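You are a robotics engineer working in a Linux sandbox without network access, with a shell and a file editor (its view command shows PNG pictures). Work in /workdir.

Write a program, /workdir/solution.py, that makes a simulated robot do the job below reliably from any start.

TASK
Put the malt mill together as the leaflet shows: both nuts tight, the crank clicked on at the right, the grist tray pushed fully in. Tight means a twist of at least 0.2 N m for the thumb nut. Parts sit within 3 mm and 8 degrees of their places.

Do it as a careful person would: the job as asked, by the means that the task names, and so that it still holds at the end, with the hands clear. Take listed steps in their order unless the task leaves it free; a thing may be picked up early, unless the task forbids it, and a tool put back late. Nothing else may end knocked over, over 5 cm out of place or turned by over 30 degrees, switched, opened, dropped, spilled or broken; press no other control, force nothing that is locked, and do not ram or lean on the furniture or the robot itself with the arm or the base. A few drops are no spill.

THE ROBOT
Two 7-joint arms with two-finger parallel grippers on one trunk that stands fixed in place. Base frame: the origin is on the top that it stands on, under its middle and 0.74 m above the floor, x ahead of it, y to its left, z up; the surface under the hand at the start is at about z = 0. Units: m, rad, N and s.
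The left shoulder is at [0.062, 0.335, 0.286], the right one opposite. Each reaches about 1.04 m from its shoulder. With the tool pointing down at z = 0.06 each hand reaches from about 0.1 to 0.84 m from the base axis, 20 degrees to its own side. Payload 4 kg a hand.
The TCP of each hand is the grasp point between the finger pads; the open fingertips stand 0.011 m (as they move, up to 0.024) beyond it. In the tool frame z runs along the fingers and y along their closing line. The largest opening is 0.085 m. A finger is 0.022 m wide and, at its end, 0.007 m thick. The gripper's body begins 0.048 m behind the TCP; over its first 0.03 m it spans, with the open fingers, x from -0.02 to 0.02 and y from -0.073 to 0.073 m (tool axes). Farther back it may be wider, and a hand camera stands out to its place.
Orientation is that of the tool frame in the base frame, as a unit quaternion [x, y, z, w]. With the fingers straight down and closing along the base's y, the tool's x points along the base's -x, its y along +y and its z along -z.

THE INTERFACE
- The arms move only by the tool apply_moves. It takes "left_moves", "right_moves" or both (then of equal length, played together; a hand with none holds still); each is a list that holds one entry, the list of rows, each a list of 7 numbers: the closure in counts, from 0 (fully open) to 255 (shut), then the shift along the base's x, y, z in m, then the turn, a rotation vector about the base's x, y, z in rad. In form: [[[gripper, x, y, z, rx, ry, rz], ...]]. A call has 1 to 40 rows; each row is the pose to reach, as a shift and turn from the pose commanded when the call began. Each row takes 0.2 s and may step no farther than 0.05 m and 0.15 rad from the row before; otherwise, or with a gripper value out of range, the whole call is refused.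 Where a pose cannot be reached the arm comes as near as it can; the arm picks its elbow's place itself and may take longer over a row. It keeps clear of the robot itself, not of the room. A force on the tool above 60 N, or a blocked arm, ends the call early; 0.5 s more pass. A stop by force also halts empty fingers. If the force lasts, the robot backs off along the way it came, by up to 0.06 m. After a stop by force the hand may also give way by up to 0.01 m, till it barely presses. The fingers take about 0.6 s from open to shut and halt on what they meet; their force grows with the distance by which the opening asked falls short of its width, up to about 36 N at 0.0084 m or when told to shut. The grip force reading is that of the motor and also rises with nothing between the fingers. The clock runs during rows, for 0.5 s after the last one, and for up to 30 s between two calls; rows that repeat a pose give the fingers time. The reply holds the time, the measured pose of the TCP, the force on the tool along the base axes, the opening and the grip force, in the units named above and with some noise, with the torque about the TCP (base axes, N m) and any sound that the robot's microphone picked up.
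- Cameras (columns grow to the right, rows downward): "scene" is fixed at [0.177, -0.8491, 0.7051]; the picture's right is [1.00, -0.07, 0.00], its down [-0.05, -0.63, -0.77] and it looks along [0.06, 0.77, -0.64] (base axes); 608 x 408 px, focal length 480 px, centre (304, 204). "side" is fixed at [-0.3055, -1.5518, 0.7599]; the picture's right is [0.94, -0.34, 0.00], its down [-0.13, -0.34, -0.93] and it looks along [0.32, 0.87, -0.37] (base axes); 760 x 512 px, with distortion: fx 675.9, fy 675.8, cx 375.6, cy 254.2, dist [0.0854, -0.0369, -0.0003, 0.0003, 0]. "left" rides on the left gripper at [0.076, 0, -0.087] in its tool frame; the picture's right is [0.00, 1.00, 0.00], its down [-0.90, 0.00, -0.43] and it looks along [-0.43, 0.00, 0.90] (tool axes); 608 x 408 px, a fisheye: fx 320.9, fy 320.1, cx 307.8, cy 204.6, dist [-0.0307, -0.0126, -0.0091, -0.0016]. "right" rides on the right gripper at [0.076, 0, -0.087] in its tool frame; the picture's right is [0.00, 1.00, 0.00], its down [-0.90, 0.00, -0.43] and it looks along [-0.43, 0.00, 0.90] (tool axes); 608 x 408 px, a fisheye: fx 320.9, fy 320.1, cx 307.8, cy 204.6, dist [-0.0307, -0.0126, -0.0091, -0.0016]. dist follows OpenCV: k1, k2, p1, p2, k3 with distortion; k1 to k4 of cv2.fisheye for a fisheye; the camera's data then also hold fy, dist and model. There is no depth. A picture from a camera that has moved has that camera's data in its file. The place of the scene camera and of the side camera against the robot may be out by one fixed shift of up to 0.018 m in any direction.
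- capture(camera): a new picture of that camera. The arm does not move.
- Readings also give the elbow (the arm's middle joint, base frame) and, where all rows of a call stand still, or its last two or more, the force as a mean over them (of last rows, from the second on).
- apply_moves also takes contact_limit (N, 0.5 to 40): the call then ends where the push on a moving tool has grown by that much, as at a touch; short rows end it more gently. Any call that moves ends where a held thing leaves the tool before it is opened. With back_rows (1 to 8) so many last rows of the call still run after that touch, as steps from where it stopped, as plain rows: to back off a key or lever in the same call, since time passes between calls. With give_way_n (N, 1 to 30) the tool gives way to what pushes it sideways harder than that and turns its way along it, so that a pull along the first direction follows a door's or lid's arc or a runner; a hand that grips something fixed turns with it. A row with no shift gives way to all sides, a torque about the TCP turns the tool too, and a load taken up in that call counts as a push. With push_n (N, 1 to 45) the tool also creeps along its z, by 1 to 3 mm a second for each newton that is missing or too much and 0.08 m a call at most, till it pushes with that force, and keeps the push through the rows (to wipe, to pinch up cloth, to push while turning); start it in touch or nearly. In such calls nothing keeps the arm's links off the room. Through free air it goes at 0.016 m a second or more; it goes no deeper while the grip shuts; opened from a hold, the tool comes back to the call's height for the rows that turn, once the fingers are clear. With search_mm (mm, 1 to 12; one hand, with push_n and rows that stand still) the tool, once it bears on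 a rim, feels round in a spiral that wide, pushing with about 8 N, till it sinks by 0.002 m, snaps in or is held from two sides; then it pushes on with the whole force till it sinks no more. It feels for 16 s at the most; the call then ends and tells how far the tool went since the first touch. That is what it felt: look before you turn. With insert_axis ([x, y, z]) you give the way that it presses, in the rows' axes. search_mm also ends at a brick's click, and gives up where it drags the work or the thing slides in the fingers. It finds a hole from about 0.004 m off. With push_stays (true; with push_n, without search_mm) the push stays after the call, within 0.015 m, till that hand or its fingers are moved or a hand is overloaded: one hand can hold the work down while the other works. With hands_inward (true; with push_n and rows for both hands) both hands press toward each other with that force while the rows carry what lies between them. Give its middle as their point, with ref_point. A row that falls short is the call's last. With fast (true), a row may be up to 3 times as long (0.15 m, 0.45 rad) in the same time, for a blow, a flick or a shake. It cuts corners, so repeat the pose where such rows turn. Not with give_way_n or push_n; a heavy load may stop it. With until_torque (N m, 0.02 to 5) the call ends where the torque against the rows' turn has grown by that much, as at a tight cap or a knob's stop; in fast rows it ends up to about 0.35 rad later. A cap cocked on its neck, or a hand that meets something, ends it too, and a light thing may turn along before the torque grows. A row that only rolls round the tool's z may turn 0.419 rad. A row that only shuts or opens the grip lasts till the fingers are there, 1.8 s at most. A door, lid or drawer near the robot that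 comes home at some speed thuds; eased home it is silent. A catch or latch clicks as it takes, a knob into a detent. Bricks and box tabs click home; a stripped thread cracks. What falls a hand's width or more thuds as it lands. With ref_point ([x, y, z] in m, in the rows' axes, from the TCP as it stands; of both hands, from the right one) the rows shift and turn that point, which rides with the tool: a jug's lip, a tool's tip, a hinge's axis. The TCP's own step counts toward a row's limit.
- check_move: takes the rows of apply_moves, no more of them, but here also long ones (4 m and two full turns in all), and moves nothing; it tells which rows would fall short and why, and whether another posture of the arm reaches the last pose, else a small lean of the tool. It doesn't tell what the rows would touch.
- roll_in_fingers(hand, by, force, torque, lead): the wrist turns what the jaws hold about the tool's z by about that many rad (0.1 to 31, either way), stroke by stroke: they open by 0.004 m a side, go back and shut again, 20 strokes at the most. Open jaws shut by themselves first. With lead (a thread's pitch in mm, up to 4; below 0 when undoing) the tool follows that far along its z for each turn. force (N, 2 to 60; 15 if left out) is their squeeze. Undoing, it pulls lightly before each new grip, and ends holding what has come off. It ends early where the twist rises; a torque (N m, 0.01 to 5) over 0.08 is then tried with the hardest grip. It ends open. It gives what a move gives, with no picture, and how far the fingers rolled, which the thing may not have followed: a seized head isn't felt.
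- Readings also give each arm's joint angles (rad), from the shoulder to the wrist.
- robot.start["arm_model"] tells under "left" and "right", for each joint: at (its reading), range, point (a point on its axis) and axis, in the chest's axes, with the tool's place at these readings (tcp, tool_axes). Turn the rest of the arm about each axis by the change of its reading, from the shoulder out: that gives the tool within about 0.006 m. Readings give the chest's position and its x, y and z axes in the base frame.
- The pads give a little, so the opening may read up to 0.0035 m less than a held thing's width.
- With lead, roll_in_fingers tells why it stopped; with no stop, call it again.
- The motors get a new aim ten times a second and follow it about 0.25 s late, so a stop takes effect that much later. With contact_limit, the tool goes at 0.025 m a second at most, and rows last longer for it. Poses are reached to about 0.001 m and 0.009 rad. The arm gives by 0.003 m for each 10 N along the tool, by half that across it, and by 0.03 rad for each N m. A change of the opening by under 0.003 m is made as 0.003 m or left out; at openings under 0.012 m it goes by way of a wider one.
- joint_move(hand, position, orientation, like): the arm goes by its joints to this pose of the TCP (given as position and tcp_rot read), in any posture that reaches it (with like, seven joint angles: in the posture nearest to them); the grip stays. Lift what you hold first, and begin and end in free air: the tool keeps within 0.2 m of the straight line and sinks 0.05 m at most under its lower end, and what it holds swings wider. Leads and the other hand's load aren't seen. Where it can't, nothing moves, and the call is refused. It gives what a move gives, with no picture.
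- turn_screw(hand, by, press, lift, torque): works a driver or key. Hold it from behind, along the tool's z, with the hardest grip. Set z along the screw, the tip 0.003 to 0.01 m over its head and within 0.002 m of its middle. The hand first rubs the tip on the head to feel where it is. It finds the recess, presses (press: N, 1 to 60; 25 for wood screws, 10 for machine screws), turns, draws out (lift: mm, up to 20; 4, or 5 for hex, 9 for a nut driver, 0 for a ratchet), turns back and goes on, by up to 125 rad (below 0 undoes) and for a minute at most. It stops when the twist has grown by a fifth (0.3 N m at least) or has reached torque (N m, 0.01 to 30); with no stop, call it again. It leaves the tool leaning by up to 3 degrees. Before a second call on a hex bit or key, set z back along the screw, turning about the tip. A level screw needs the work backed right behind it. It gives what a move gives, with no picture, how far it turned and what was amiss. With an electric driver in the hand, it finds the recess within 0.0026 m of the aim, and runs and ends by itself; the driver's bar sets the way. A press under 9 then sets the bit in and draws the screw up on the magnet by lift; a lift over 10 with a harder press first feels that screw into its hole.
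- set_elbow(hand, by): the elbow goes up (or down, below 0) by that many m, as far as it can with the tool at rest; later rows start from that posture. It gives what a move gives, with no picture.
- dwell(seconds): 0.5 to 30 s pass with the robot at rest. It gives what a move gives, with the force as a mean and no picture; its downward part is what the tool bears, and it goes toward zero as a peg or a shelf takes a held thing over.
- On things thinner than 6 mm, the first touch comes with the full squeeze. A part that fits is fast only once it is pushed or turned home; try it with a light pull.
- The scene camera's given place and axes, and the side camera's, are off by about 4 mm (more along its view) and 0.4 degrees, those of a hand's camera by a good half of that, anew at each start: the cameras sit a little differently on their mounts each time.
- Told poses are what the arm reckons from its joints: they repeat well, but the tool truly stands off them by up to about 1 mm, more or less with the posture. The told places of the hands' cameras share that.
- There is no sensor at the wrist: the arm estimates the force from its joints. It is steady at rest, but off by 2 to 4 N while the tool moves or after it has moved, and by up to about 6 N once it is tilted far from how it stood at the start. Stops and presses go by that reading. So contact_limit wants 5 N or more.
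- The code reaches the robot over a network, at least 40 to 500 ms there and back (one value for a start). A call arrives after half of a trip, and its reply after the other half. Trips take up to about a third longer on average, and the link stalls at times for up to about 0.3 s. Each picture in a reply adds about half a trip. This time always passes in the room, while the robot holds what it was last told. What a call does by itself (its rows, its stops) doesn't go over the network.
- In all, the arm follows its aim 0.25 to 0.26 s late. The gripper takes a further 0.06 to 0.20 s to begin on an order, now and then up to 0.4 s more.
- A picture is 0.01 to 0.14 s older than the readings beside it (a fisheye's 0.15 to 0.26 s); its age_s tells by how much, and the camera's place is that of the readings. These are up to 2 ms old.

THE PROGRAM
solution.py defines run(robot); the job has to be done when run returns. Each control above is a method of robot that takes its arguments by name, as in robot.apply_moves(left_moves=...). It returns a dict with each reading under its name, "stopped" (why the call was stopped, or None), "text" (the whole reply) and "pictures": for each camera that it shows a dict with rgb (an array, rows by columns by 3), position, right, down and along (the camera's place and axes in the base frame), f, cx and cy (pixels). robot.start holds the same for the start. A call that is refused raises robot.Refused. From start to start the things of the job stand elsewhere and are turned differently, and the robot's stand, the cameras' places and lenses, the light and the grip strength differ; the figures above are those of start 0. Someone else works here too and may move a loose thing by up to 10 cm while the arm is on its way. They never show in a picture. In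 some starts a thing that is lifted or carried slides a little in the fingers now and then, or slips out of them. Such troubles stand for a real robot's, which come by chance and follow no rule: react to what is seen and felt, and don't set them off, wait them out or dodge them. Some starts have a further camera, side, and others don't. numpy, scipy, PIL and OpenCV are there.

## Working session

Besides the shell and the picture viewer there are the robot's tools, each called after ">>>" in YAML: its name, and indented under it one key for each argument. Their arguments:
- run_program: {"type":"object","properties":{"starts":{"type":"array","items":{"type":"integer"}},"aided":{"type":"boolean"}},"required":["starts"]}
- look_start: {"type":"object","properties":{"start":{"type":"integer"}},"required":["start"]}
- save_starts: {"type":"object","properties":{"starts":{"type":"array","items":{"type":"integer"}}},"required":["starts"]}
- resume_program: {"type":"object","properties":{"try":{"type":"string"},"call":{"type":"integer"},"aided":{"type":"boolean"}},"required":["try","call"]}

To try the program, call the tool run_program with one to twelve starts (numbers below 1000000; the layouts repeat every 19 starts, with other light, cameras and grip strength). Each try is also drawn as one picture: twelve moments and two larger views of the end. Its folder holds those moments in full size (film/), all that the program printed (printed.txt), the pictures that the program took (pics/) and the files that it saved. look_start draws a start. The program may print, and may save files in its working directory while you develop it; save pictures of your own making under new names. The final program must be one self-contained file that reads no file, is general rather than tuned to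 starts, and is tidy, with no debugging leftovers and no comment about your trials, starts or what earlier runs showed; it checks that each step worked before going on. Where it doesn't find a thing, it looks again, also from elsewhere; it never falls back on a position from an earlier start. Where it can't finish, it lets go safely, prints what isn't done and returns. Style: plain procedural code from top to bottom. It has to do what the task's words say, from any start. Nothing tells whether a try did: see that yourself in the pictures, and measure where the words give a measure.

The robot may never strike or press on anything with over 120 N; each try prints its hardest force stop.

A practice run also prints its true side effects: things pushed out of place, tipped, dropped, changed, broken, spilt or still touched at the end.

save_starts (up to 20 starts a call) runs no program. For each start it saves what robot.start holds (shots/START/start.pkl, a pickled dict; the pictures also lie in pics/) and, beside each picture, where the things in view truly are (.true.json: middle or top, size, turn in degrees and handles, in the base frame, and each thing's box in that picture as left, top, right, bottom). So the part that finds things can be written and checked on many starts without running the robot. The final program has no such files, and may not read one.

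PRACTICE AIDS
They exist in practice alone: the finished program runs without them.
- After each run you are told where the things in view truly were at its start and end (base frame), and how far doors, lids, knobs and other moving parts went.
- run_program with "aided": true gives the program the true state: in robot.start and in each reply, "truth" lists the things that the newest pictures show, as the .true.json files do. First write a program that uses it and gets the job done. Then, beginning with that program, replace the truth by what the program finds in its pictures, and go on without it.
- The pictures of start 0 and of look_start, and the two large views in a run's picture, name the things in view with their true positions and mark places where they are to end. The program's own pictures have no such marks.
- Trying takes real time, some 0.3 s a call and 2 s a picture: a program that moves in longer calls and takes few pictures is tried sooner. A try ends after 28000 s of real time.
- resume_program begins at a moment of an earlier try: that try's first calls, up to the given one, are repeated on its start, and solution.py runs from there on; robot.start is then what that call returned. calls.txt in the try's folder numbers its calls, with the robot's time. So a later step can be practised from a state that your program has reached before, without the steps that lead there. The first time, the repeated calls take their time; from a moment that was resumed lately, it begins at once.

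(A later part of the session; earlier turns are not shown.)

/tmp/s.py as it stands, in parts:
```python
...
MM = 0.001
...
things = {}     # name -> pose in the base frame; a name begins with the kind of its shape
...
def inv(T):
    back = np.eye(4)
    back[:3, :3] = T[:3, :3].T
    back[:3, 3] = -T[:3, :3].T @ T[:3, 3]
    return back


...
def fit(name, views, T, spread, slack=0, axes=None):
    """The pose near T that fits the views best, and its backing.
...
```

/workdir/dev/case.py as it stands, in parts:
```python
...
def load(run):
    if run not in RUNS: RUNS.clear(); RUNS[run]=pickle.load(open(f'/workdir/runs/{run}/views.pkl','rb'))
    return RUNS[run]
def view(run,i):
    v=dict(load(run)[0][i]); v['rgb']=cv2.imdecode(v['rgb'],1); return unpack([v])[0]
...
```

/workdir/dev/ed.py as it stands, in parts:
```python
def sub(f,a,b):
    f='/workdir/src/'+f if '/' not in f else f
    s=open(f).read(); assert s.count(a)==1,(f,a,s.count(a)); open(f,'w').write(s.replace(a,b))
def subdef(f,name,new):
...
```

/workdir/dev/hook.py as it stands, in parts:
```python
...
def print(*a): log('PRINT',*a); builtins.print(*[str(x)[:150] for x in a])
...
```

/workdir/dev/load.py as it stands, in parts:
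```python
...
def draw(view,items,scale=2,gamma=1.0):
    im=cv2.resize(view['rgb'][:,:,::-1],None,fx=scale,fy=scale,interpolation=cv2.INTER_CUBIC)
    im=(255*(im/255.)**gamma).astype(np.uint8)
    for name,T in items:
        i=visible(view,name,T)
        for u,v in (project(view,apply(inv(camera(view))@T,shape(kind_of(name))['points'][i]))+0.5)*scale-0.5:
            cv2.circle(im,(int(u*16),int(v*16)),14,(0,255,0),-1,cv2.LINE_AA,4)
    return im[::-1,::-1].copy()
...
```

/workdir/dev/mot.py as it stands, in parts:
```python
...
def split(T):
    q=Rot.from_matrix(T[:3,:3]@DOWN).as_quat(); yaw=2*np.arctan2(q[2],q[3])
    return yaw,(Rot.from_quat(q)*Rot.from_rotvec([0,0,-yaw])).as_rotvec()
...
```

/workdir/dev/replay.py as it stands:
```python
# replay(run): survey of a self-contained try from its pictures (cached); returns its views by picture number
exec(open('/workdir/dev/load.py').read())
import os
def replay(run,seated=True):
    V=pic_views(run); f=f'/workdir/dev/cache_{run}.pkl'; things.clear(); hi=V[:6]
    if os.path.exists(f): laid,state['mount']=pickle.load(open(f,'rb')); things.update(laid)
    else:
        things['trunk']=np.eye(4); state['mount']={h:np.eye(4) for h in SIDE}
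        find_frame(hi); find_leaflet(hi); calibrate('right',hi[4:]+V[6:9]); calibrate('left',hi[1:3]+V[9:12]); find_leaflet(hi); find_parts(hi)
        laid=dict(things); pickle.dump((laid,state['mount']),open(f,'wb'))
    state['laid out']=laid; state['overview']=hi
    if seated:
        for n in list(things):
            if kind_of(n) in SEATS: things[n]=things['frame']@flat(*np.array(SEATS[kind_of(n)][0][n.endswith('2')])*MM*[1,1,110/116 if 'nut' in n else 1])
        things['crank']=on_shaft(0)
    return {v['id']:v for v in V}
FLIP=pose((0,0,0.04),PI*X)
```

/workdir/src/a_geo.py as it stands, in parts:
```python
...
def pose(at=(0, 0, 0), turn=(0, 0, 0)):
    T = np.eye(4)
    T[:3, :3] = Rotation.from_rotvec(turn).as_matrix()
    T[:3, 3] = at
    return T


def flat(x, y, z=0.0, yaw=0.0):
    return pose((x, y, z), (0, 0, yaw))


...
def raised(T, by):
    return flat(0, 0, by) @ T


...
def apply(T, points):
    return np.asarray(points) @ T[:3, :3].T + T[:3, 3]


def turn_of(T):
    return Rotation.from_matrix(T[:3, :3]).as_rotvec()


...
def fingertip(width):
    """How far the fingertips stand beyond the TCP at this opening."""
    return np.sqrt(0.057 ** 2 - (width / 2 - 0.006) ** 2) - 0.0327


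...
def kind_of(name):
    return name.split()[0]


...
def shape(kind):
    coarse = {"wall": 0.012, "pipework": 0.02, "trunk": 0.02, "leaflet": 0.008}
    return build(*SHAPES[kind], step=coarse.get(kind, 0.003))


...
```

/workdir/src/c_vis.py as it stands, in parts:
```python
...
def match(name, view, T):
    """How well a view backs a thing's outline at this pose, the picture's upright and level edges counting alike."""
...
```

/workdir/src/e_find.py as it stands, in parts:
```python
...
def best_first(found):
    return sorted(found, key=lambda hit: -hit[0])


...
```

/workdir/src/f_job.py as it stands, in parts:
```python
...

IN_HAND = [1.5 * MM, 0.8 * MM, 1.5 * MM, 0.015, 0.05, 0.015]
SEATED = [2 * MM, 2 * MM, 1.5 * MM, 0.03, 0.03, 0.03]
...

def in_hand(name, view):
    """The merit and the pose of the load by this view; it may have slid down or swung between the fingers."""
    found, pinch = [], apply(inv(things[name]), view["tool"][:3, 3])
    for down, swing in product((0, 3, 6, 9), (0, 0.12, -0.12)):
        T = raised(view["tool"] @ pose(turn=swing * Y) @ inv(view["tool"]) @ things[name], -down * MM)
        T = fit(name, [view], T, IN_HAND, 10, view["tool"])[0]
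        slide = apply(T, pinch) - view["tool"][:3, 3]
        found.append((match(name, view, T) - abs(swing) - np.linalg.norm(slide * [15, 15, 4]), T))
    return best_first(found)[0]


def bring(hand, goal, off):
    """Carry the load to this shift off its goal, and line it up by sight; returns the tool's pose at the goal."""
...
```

```bash
cd /workdir; cat > /tmp/t15.py <<'EOF'
exec(open('/workdir/dev/replay.py').read())
import sys
state['shift']={h:np.eye(4) for h in SIDE}
for run,a,b in (('043_start210',380,410),('043_start212',440,600)):
  V=replay(run); del things['crank']; F=things['frame']
  for i in sorted(V):
    v=V[i]; p=apply(inv(F),v['tool'][:3,3])
    if a<=i<=b and 0.235<p[2]<0.25 and abs(p[0]-0.021)<0.02:
        v['width']=16; T0=flat(*apply(v['tool'],(0,0,fingertip(0.016)-0.009)))@flat(0,0,-0.02,turn_of(F)[2]); things['guard']=T0
        pinch=apply(inv(T0),v['tool'][:3,3]); out=[]
        for swing in (0,0.12,-0.12,0.24,-0.24):
            T=v['tool']@pose(turn=swing*Y)@inv(v['tool'])@T0
            T=fit('guard',[v],T,IN_HAND,10,v['tool'])[0]; slide=apply(T,pinch)-v['tool'][:3,3]
            out.append(f"{swing}: m{match('guard',v,T):.2f} sl{np.linalg.norm(slide*[15,15,4]):.2f} r{np.degrees(v['tool'][:3,:3].T@turn_of(T@inv(T0)))[1]:.0f}")
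        print(run,i,*out,sep=' | ')
EOF
python3 /tmp/t15.py
```

```text
043_start210 | 384 | 0: m0.58 sl0.01 r-0 | 0.12: m0.57 sl0.01 r-0 | -0.12: m0.52 sl0.02 r-3 | 0.24: m0.28 sl0.02 r13 | -0.24: m0.28 sl0.01 r-13
043_start210 | 393 | 0: m0.40 sl0.02 r-0 | 0.12: m0.44 sl0.05 r6 | -0.12: m0.36 sl0.01 r-4 | 0.24: m0.36 sl0.02 r12 | -0.24: m0.28 sl0.01 r-14
043_start210 | 401 | 0: m0.38 sl0.02 r0 | 0.12: m0.34 sl0.01 r10 | -0.12: m0.35 sl0.01 r-4 | 0.24: m0.37 sl0.02 r14 | -0.24: m0.30 sl0.02 r-9
043_start210 | 405 | 0: m0.34 sl0.01 r-2 | 0.12: m0.39 sl0.05 r5 | -0.12: m0.36 sl0.01 r-5 | 0.24: m0.41 sl0.03 r14 | -0.24: m0.33 sl0.06 r-13
043_start212 | 524 | 0: m0.51 sl0.00 r0 | 0.12: m0.51 sl0.00 r0 | -0.12: m0.46 sl0.02 r-2 | 0.24: m0.26 sl0.04 r15 | -0.24: m0.28 sl0.02 r-9
043_start212 | 527 | 0: m0.53 sl0.01 r-0 | 0.12: m0.46 sl0.02 r2 | -0.12: m0.53 sl0.01 r-0 | 0.24: m0.29 sl0.05 r13 | -0.24: m0.27 sl0.01 r-10
043_start212 | 535 | 0: m0.31 sl0.03 r2 | 0.12: m0.44 sl0.06 r10 | -0.12: m0.28 sl0.03 r-7 | 0.24: m0.35 sl0.03 r14 | -0.24: m0.24 sl0.02 r-12
043_start212 | 539 | 0: m0.31 sl0.02 r1 | 0.12: m0.45 sl0.06 r8 | -0.12: m0.28 sl0.03 r-8 | 0.24: m0.34 sl0.03 r12 | -0.24: m0.24 sl0.02 r-14
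043_start212 | 547 | 0: m0.28 sl0.05 r2 | 0.12: m0.28 sl0.04 r8 | -0.12: m0.27 sl0.01 r-9 | 0.24: m0.34 sl0.03 r13 | -0.24: m0.26 sl0.03 r-13
043_start212 | 551 | 0: m0.26 sl0.03 r-0 | 0.12: m0.34 sl0.02 r8 | -0.12: m0.25 sl0.02 r-8 | 0.24: m0.32 sl0.02 r10 | -0.24: m0.26 sl0.02 r-13
```

```bash
cd /workdir; cat > /tmp/newin.py <<'EOF'
def in_hand2(name, view):
    found, pads = [], view["tool"] @ flat(0, 0, fingertip(view["width"] * MM) - 5 * MM)
    for down, swing in product((0, 3, 6, 9), (0, 0.12, -0.12)):
        T = raised(pads @ pose(turn=swing * Y) @ inv(pads) @ things[name], -down * MM)
        T = fit(name, [view], T, IN_HAND, 10, pads)[0]
        slide = (T @ inv(things[name]) @ pads - pads)[:3, 3]
        found.append((match(name, view, T) - abs(swing) - np.linalg.norm(slide * [15, 15, 4]), T))
    return best_first(found)[0]
EOF
cat > /tmp/t15.py <<'EOF'
exec(open('/workdir/dev/replay.py').read())
import sys
state['shift']={h:np.eye(4) for h in SIDE}
for run,a,b in (('043_start210',380,410),('043_start212',440,600)):
  V=replay(run); del things['crank']; F=things['frame']
  for i in sorted(V):
    v=V[i]; p=apply(inv(F),v['tool'][:3,3])
    if a<=i<=b and 0.235<p[2]<0.25 and abs(p[0]-0.021)<0.02:
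        v['width']=16; T0=flat(*apply(v['tool'],(0,0,fingertip(0.016)-0.009)))@flat(0,0,-0.02,turn_of(F)[2]); things['guard']=T0
        pads=v['tool']@flat(0,0,fingertip(0.016)-0.005); out=[]
        for swing in (0,0.12,-0.12,0.24,-0.24):
            T=pads@pose(turn=swing*Y)@inv(pads)@T0
            T=fit('guard',[v],T,IN_HAND,10,pads)[0]; slide=(T@inv(T0)@pads-pads)[:3,3]
            out.append(f"{swing}: m{match('guard',v,T):.2f} sl{np.linalg.norm(slide*[15,15,4]):.2f} r{np.degrees(v['tool'][:3,:3].T@turn_of(T@inv(T0)))[1]:.0f}")
        print(run,i,*out,sep=' | ')
EOF
python3 /tmp/t15.py
```

```text
043_start210 | 384 | 0: m0.58 sl0.01 r-0 | 0.12: m0.51 sl0.01 r2 | -0.12: m0.50 sl0.01 r-4 | 0.24: m0.35 sl0.01 r11 | -0.24: m0.42 sl0.02 r-10
043_start210 | 393 | 0: m0.40 sl0.02 r-0 | 0.12: m0.56 sl0.01 r11 | -0.12: m0.36 sl0.02 r-5 | 0.24: m0.58 sl0.01 r12 | -0.24: m0.32 sl0.02 r-15
043_start210 | 401 | 0: m0.38 sl0.02 r0 | 0.12: m0.41 sl0.03 r8 | -0.12: m0.36 sl0.01 r-4 | 0.24: m0.59 sl0.01 r15 | -0.24: m0.32 sl0.04 r-15
043_start210 | 405 | 0: m0.34 sl0.02 r-2 | 0.12: m0.42 sl0.03 r7 | -0.12: m0.33 sl0.02 r-5 | 0.24: m0.62 sl0.01 r15 | -0.24: m0.36 sl0.01 r-15
043_start212 | 524 | 0: m0.51 sl0.01 r0 | 0.12: m0.42 sl0.00 r4 | -0.12: m0.42 sl0.01 r-4 | 0.24: m0.27 sl0.03 r13 | -0.24: m0.36 sl0.02 r-8
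043_start212 | 527 | 0: m0.53 sl0.00 r-0 | 0.12: m0.43 sl0.01 r4 | -0.12: m0.48 sl0.01 r-3 | 0.24: m0.30 sl0.01 r12 | -0.24: m0.36 sl0.03 r-11
043_start212 | 535 | 0: m0.31 sl0.02 r2 | 0.12: m0.45 sl0.01 r10 | -0.12: m0.27 sl0.01 r-7 | 0.24: m0.53 sl0.01 r13 | -0.24: m0.29 sl0.01 r-11
043_start212 | 539 | 0: m0.32 sl0.02 r2 | 0.12: m0.46 sl0.02 r9 | -0.12: m0.27 sl0.02 r-6 | 0.24: m0.52 sl0.01 r11 | -0.24: m0.28 sl0.01 r-13
043_start212 | 547 | 0: m0.29 sl0.04 r2 | 0.12: m0.44 sl0.03 r10 | -0.12: m0.26 sl0.03 r-8 | 0.24: m0.52 sl0.02 r13 | -0.24: m0.26 sl0.03 r-14
043_start212 | 551 | 0: m0.27 sl0.03 r-0 | 0.12: m0.52 sl0.02 r10 | -0.12: m0.22 sl0.02 r-7 | 0.24: m0.52 sl0.02 r10 | -0.24: m0.26 sl0.04 r-14
```

```bash
cd /workdir; nproc; cat > /tmp/newin.py <<'EOF'
def in_hand2(name, view):
    found, pads = [], view["tool"] @ flat(0, 0, fingertip(view["width"] * MM) - 5 * MM)
    for down, swing in product((0, 3, 6, 9), (0, 0.1, -0.1, 0.2, -0.2)):
        T = raised(pads @ pose(turn=swing * Y) @ inv(pads) @ things[name], -down * MM)
        T = fit(name, [view], T, IN_HAND, 10, pads)[0]
        slide = (T @ inv(things[name]) @ pads - pads)[:3, 3]
        found.append((match(name, view, T) - 0.6 * abs(swing) - np.linalg.norm(slide * [15, 15, 4]), T))
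    return best_first(found)[0]
EOF
cat > /tmp/t16.py <<'EOF'
import os; os.environ['OMP_NUM_THREADS']='1'; os.environ['OPENBLAS_NUM_THREADS']='1'
exec(open('/workdir/dev/case.py').read().split("if __name__")[0]); exec(open('/tmp/newin.py').read()); cv2.setNumThreads(1)
def one(f):
    run=f.split('/')[-2]; Vs=load(run)[0]; out=[]
    for i,w in enumerate(Vs):
        if w['width']<75 and w['fits'] and w['fits'][0][0]!='frame' and len(w['fits'])<3:
            name=w['fits'][0][0]; v=view(run,i); things.clear(); things.update(v['things']); state['mount']=v['mount']
            T0=things[name]; t=time.process_time(); (a,A),(b,B)=in_hand(name,v),in_hand2(name,v); t=time.process_time()-t
            P=shape(kind_of(name))['points']; d=lambda S,T:np.linalg.norm(apply(S,P)-apply(T,P),axis=1).max()/MM
            sw=lambda T:np.degrees(v['tool'][:3,:3].T@turn_of(T@inv(T0)))[1]
            out.append((kind_of(name),round(d(A,B),1),run,i,f'old {a:.2f} raw {match(name,v,A):.2f} sw {sw(A):.1f} d {d(A,T0):.1f} | new {b:.2f} raw {match(name,v,B):.2f} sw {sw(B):.1f} d {d(B,T0):.1f} t{t:.1f}'))
    return out
from multiprocessing import Pool
R=sum(Pool(4).map(one,sorted(glob.glob('/workdir/runs/03[269]_*/views.pkl'))),[])
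for k in sorted({r[0] for r in R}):
    r=sorted((x for x in R if x[0]==k),key=lambda x:-x[1]); print(k,len(r),'median',r[len(r)//2][1])
    for x in r[:6]:
        if x[1]>0.8: print('   ',*x[1:])
EOF
time python3 /tmp/t16.py
```

```text
2
cap 76 median 0.1
crank 41 median 0.2
    8.2 032_start152 42 old 0.31 raw 0.36 sw 5.6 d 7.9 | new 0.31 raw 0.49 sw -4.7 d 10.9 t0.4
    2.6 032_start152 43 old 0.36 raw 0.42 sw -1.5 d 5.7 | new 0.43 raw 0.50 sw -5.6 d 8.1 t0.4
    2.4 039_start198 41 old 0.44 raw 0.46 sw -0.0 d 1.2 | new 0.46 raw 0.48 sw -3.7 d 2.8 t0.6
    2.0 036_start177 41 old 0.46 raw 0.47 sw -1.7 d 2.6 | new 0.45 raw 0.46 sw 0.2 d 0.9 t0.4
    1.2 039_start196 61 old 0.43 raw 0.45 sw -0.6 d 2.6 | new 0.43 raw 0.44 sw 0.2 d 1.6 t0.6
    0.9 036_start183 41 old 0.46 raw 0.47 sw -0.4 d 1.4 | new 0.46 raw 0.47 sw 0.2 d 0.8 t0.4
guard 41 median 0.1
    2.2 039_start189 39 old 0.33 raw 0.51 sw 10.6 d 11.2 | new 0.51 raw 0.57 sw 12.1 d 12.9 t1.6
hopper 38 median 0.0
nut 72 median 0.1
plate 41 median 0.1
    1.3 036_start174 17 old 0.73 raw 0.73 sw -0.8 d 1.0 | new 0.73 raw 0.74 sw 0.2 d 0.8 t0.4
roller 36 median 0.1
tray 65 median 0.2
    4.5 039_start194 46 old 0.36 raw 0.40 sw -2.7 d 5.6 | new 0.35 raw 0.40 sw -0.8 d 3.8 t0.6
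    4.4 039_start188 54 old 0.42 raw 0.45 sw -0.8 d 3.4 | new 0.42 raw 0.48 sw 1.2 d 6.2 t0.7
    4.4 039_start193 47 old 0.43 raw 0.46 sw -2.5 d 5.4 | new 0.42 raw 0.47 sw -1.4 d 4.7 t0.6
    2.0 039_start187 67 old 0.57 raw 0.58 sw 0.5 d 2.1 | new 0.60 raw 0.62 sw 1.6 d 4.1 t0.6
    1.9 036_start175 76 old 0.44 raw 0.47 sw -1.8 d 4.5 | new 0.44 raw 0.48 sw -1.1 d 4.0 t0.3
    1.6 039_start187 66 old 0.53 raw 0.58 sw -1.0 d 5.3 | new 0.52 raw 0.57 sw -0.6 d 3.8 t0.6
real	2m26.782s
user	4m44.996s
sys	0m0.473s
```

```bash
cd /workdir; cat > /tmp/t17.py <<'EOF'
exec(open('/workdir/dev/case.py').read().split("if __name__")[0]); exec(open('/tmp/newin.py').read())
rows=[]
for run,i in (('032_start152',42),('039_start198',41),('039_start194',46),('039_start188',54)):
    v=view(run,i); name=v['fits'][0][0]; things.clear(); things.update(v['things']); state['mount']=v['mount']
    rows.append(np.vstack([draw(v,[(name,f(name,v)[1])],2,0.7)[60:640,368:848] for f in (in_hand,in_hand2)]))
cv2.imwrite('/workdir/pics/v.png',np.hstack(rows))
EOF
python3 /tmp/t17.py; for a in "032_start152 crank v.42" "039_start198 crank v.41" "039_start194 tray v.46" "039_start188 tray v.54"; do set -- $a; echo == $1; grep -A7 "fit $2 $3" runs/$1/log.txt | cut -c1-170; done
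```

```text
== 032_start152
    fit crank v[42] m0.31 d(2.9,-0.4,-0.4) r(-0.6,5.6,-0.4) at(189.9,55.3,36.9)
    fit frame v[42] b0.56 d(-1.7,0.3,-0.1) r(0.0,0.0,-0.1) at(396.2,-29.9,-0.1)
    fit crank v[43] m0.36 d(3.2,0.0,-2.2) r(-1.0,-1.5,-0.8) at(187.6,57.9,44.1)
    fit frame v[43] b0.53 d(-2.1,-0.1,-0.3) r(0.0,0.0,-0.1) at(395.8,-30.3,-0.3)
    fit crank v[44] m0.48 d(3.1,-0.2,1.4) r(0.3,-6.6,-0.1) at(188.1,60.9,42.7)
    fit frame v[44] b0.54 d(-1.7,0.1,-0.2) r(0.0,0.0,-0.1) at(396.2,-30.1,-0.2)
    apply t765.2 r p(248.7,25.0,33.7) F[2.4, -0.1, -0.3] w22.0 q[ 1.1  0.6  0.1  2.2 -0.5  0.2 -2.2] {} touch
  release t765.2 right
== 039_start198
    fit crank v[41] m0.44 d(-0.1,0.9,-0.1) r(-0.3,-0.0,-0.1) at(297.8,-65.8,91.7)
    fit frame v[41] b0.00 d(0.0,0.0,0.0) r(0.0,0.0,0.0) at(296.8,21.1,-0.0)
    apply t710.3 r p(356.0,-77.2,121.5) F[0.5, -1.2, 0.4] w21.6 q[ 0.3  0.5 -0.5  2.   0.4  0.8  0.5] {} touch
    apply t712.1 r p(356.5,-75.5,120.9) F[-1.0, -2.9, -0.5] w21.6 q[ 0.3  0.5 -0.5  1.9  0.4  0.8  0.5] {'heard': 'snap'} touch
  release t712.1 right
persist t715.1 let_hang crank
PRINT crank: the left hand has no clear way
  free_hand t724.2
== 039_start194
    fit tray v[46] m0.36 d(-2.0,0.1,1.5) r(0.0,-2.7,-0.0) at(302.3,69.3,11.2)
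    fit frame v[46] b0.00 d(0.0,0.0,0.0) r(0.0,0.0,0.0) at(397.7,69.3,-0.0)
    fit tray v[47] m0.37 d(-0.3,0.0,1.1) r(0.1,-0.2,-0.0) at(298.2,68.9,9.6)
    fit frame v[47] b0.00 d(0.0,0.0,0.0) r(0.0,0.0,0.0) at(397.7,69.3,-0.0)
    apply t781.1 r p(303.3,69.3,49.7) F[0.4, -1.1, -1.1] w8.1 q[ 0.5  1.  -1.   1.8  1.2  1.   1.1] {} 
    apply t782.8 r p(304.1,70.2,41.7) F[2.6, -1.8, 0.9] w8.1 q[ 0.5  1.  -1.   1.8  1.2  1.   1.1] {} touch
  release t782.8 right
persist t785.9 push_home tray
== 039_start188
    fit tray v[54] m0.42 d(-1.9,0.2,2.3) r(0.8,-0.8,-0.3) at(300.1,-31.2,8.6)
    fit frame v[54] b0.00 d(0.0,0.0,0.0) r(0.0,0.0,0.0) at(397.6,-30.6,-0.0)
    fit tray v[55] m0.45 d(-1.5,-0.0,0.8) r(0.6,1.2,-0.4) at(298.8,-30.5,9.0)
    fit frame v[55] b0.00 d(0.0,0.0,0.0) r(0.0,0.0,0.0) at(397.6,-30.6,-0.0)
    apply t936.1 r p(302.8,-30.9,49.9) F[1.1, 0.6, 0.7] w8.0 q[ 0.5  0.7 -0.7  2.2  1.2  0.6  1. ] {} 
    apply t938.0 r p(303.8,-30.0,41.1) F[1.7, -0.5, 1.8] w8.0 q[ 0.5  0.7 -0.7  2.2  1.2  0.6  1. ] {} touch
  release t938.0 right
persist t941.4 push_home tray
```

View /workdir/pics/v.png

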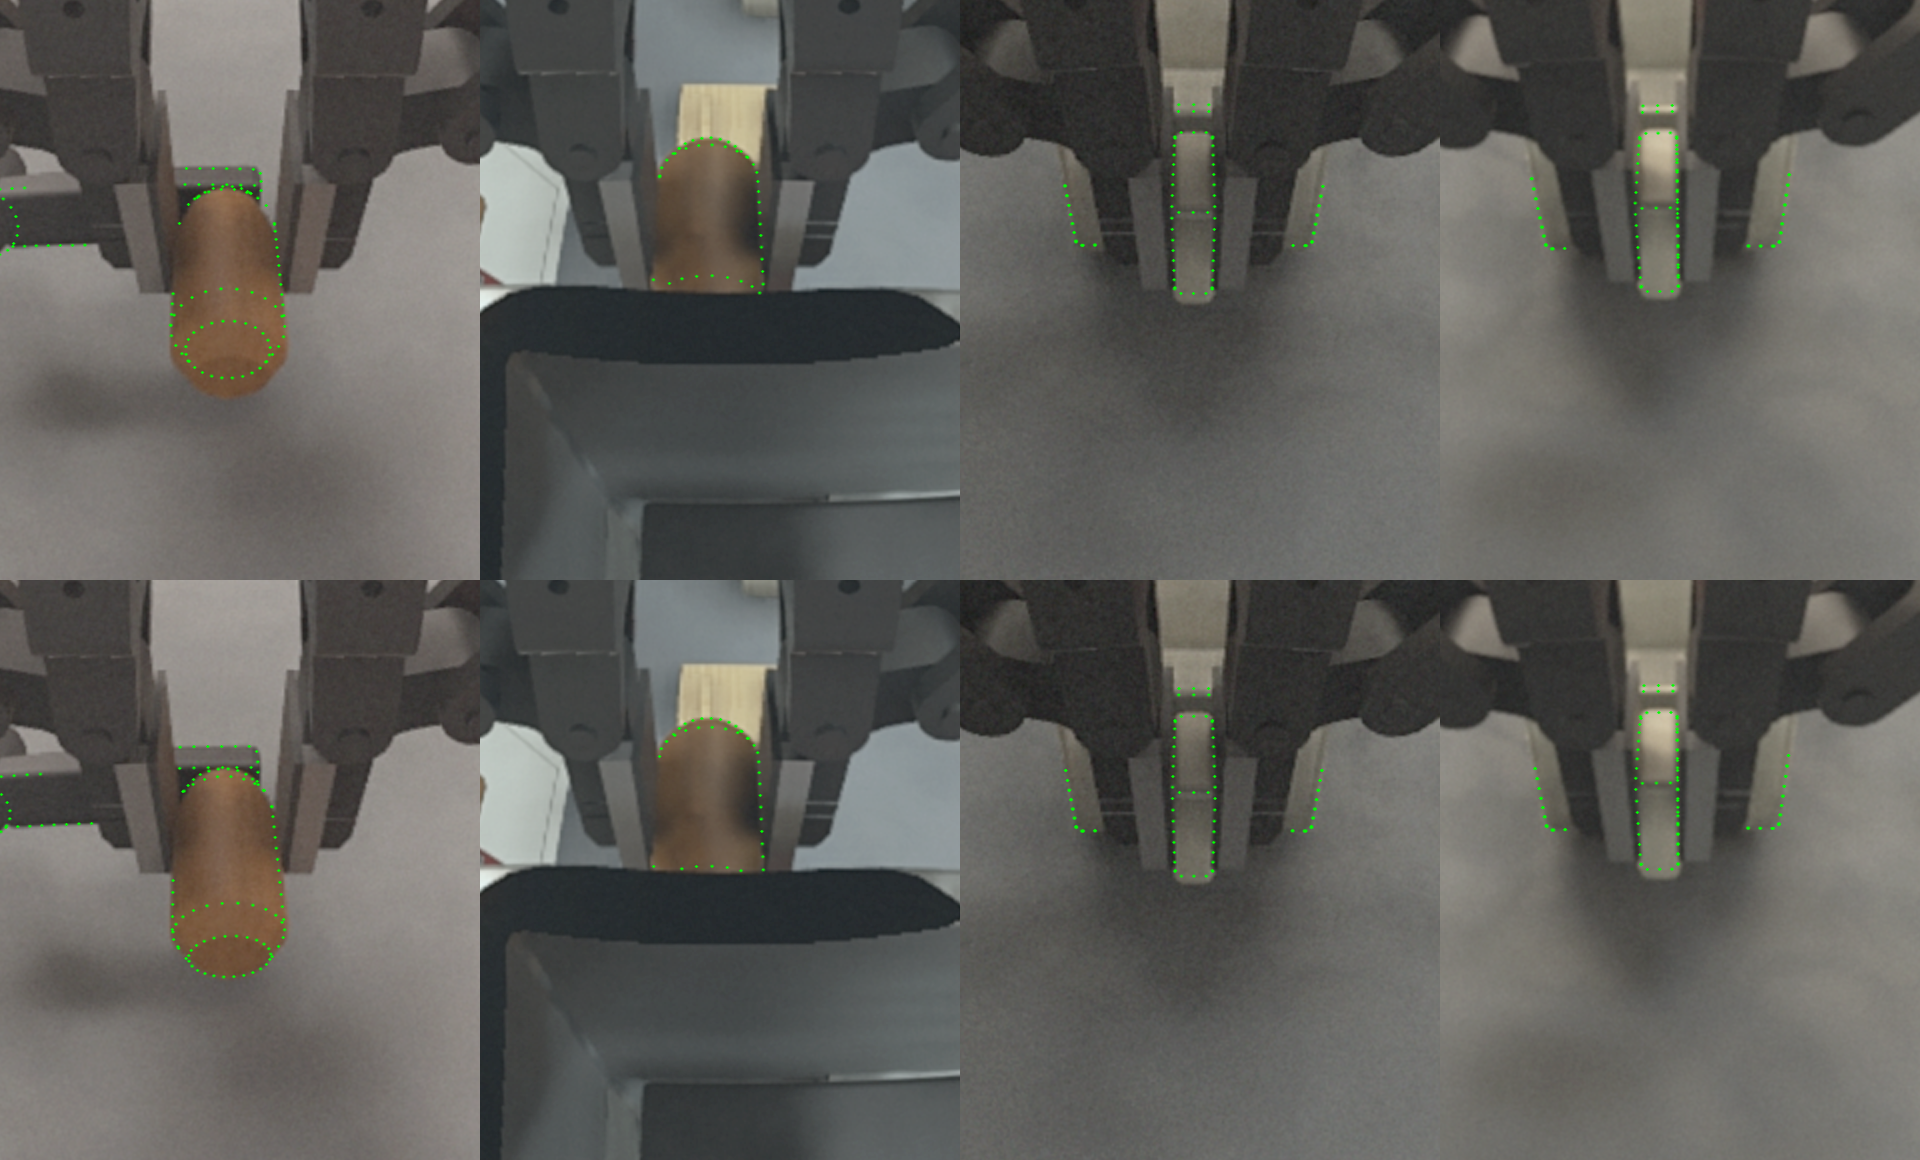

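```bash
cd /workdir; cat > /tmp/newin.py <<'EOF'
def in_hand2(name, view):
    found, pads = [], view["tool"] @ flat(0, 0, fingertip(view["width"] * MM) - 5 * MM)
    for down, swing in product((0, 3, 6, 9), (0, 0.1, -0.1, 0.2, -0.2)):
        T = raised(pads @ pose(turn=swing * Y) @ inv(pads) @ things[name], -down * MM)
        T = fit(name, [view], T, [1.5 * MM, 0.8 * MM, 1.5 * MM, 0.015, 0.03, 0.015], 10, pads)[0]
        moved = T @ inv(things[name]) @ pads
        slide = np.linalg.norm((moved - pads)[:3, 3] * [15, 15, 4])
        found.append((match(name, view, T) - 0.6 * abs(turn_of(inv(pads) @ moved)[1]) - slide, T))
    return best_first(found)[0]
EOF
time python3 /tmp/t16.py
```

```text
cap 76 median 0.1
crank 41 median 0.4
    8.2 032_start152 42 old 0.31 raw 0.36 sw 5.6 d 7.9 | new 0.32 raw 0.49 sw -4.9 d 10.9 t0.3
    4.6 032_start152 43 old 0.36 raw 0.42 sw -1.5 d 5.7 | new 0.36 raw 0.51 sw -8.2 d 8.4 t0.3
    3.7 032_start152 44 old 0.48 raw 0.52 sw -6.6 d 4.9 | new 0.45 raw 0.51 sw -3.5 d 2.6 t0.3
    1.9 036_start177 41 old 0.46 raw 0.47 sw -1.7 d 2.6 | new 0.45 raw 0.46 sw 0.1 d 0.9 t0.3
    1.7 032_start159 42 old 0.46 raw 0.47 sw 1.4 d 1.3 | new 0.45 raw 0.47 sw 0.3 d 1.3 t0.6
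    1.5 039_start191 74 old 0.43 raw 0.45 sw 0.8 d 1.5 | new 0.43 raw 0.46 sw 2.2 d 1.7 t0.7
guard 41 median 0.1
    2.1 039_start189 39 old 0.33 raw 0.51 sw 10.6 d 11.2 | new 0.44 raw 0.57 sw 12.1 d 12.8 t1.6
    1.9 039_start187 57 old 0.38 raw 0.57 sw 10.4 d 12.0 | new 0.49 raw 0.62 sw 11.9 d 13.2 t1.8
hopper 38 median 0.0
nut 72 median 0.2
plate 41 median 0.1
    1.3 036_start174 17 old 0.73 raw 0.73 sw -0.8 d 1.0 | new 0.72 raw 0.74 sw 0.2 d 0.8 t0.3
roller 36 median 0.1
tray 65 median 0.3
    5.5 036_start176 66 old 0.43 raw 0.46 sw -3.5 d 5.4 | new 0.38 raw 0.43 sw -0.8 d 4.3 t0.6
    4.8 039_start194 46 old 0.36 raw 0.40 sw -2.7 d 5.6 | new 0.34 raw 0.39 sw -0.6 d 3.6 t0.7
    4.7 032_start158 56 old 0.44 raw 0.46 sw -0.9 d 2.6 | new 0.43 raw 0.48 sw -3.1 d 4.8 t0.3
    4.7 039_start193 47 old 0.43 raw 0.46 sw -2.5 d 5.4 | new 0.40 raw 0.47 sw -1.2 d 4.6 t0.6
    3.5 039_start188 54 old 0.42 raw 0.45 sw -0.8 d 3.4 | new 0.41 raw 0.47 sw 1.2 d 5.3 t0.7
    2.8 036_start181 57 old 0.54 raw 0.57 sw 0.1 d 2.6 | new 0.54 raw 0.55 sw 0.5 d 1.6 t0.6
real	2m35.084s
user	5m3.500s
sys	0m0.481s
```

```bash
cd /workdir; cat > /tmp/e2.py <<'EOF'
exec(open('/workdir/dev/ed.py').read())
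subdef('f_job.py','in_hand','''
def in_hand(name, view):
    """The merit and the pose of the load by this view; it may have slid down or swung between the pads."""
    found, pads = [], view["tool"] @ flat(0, 0, fingertip(view["width"] * MM) - 5 * MM)
    for down, swing in product((0, 3, 6, 9), (0, 0.1, -0.1, 0.2, -0.2)):
        T = raised(pads @ pose(turn=swing * Y) @ inv(pads) @ things[name], -down * MM)
        T = fit(name, [view], T, IN_HAND, 10, pads)[0]
        moved = T @ inv(things[name]) @ pads
        slide = np.linalg.norm((moved - pads)[:3, 3] * [15, 15, 4])
        found.append((match(name, view, T) - 0.6 * abs(turn_of(inv(pads) @ moved)[1]) - slide, T))
    return best_first(found)[0]
''')
sub('f_job.py','0.015, 0.05, 0.015]','0.015, 0.03, 0.015]')
EOF
python3 /tmp/e2.py; awk 'length>120{print FILENAME": "FNR}' src/*.py; cat src/*.py > /tmp/s.py; python3 -m py_compile /tmp/s.py && python3 -m pyflakes /tmp/s.py 2>&1 | head; echo "exec(open('/workdir/dev/hook.py').read())" > solution.py
```

```text
python3.13: No module named pyflakes
```

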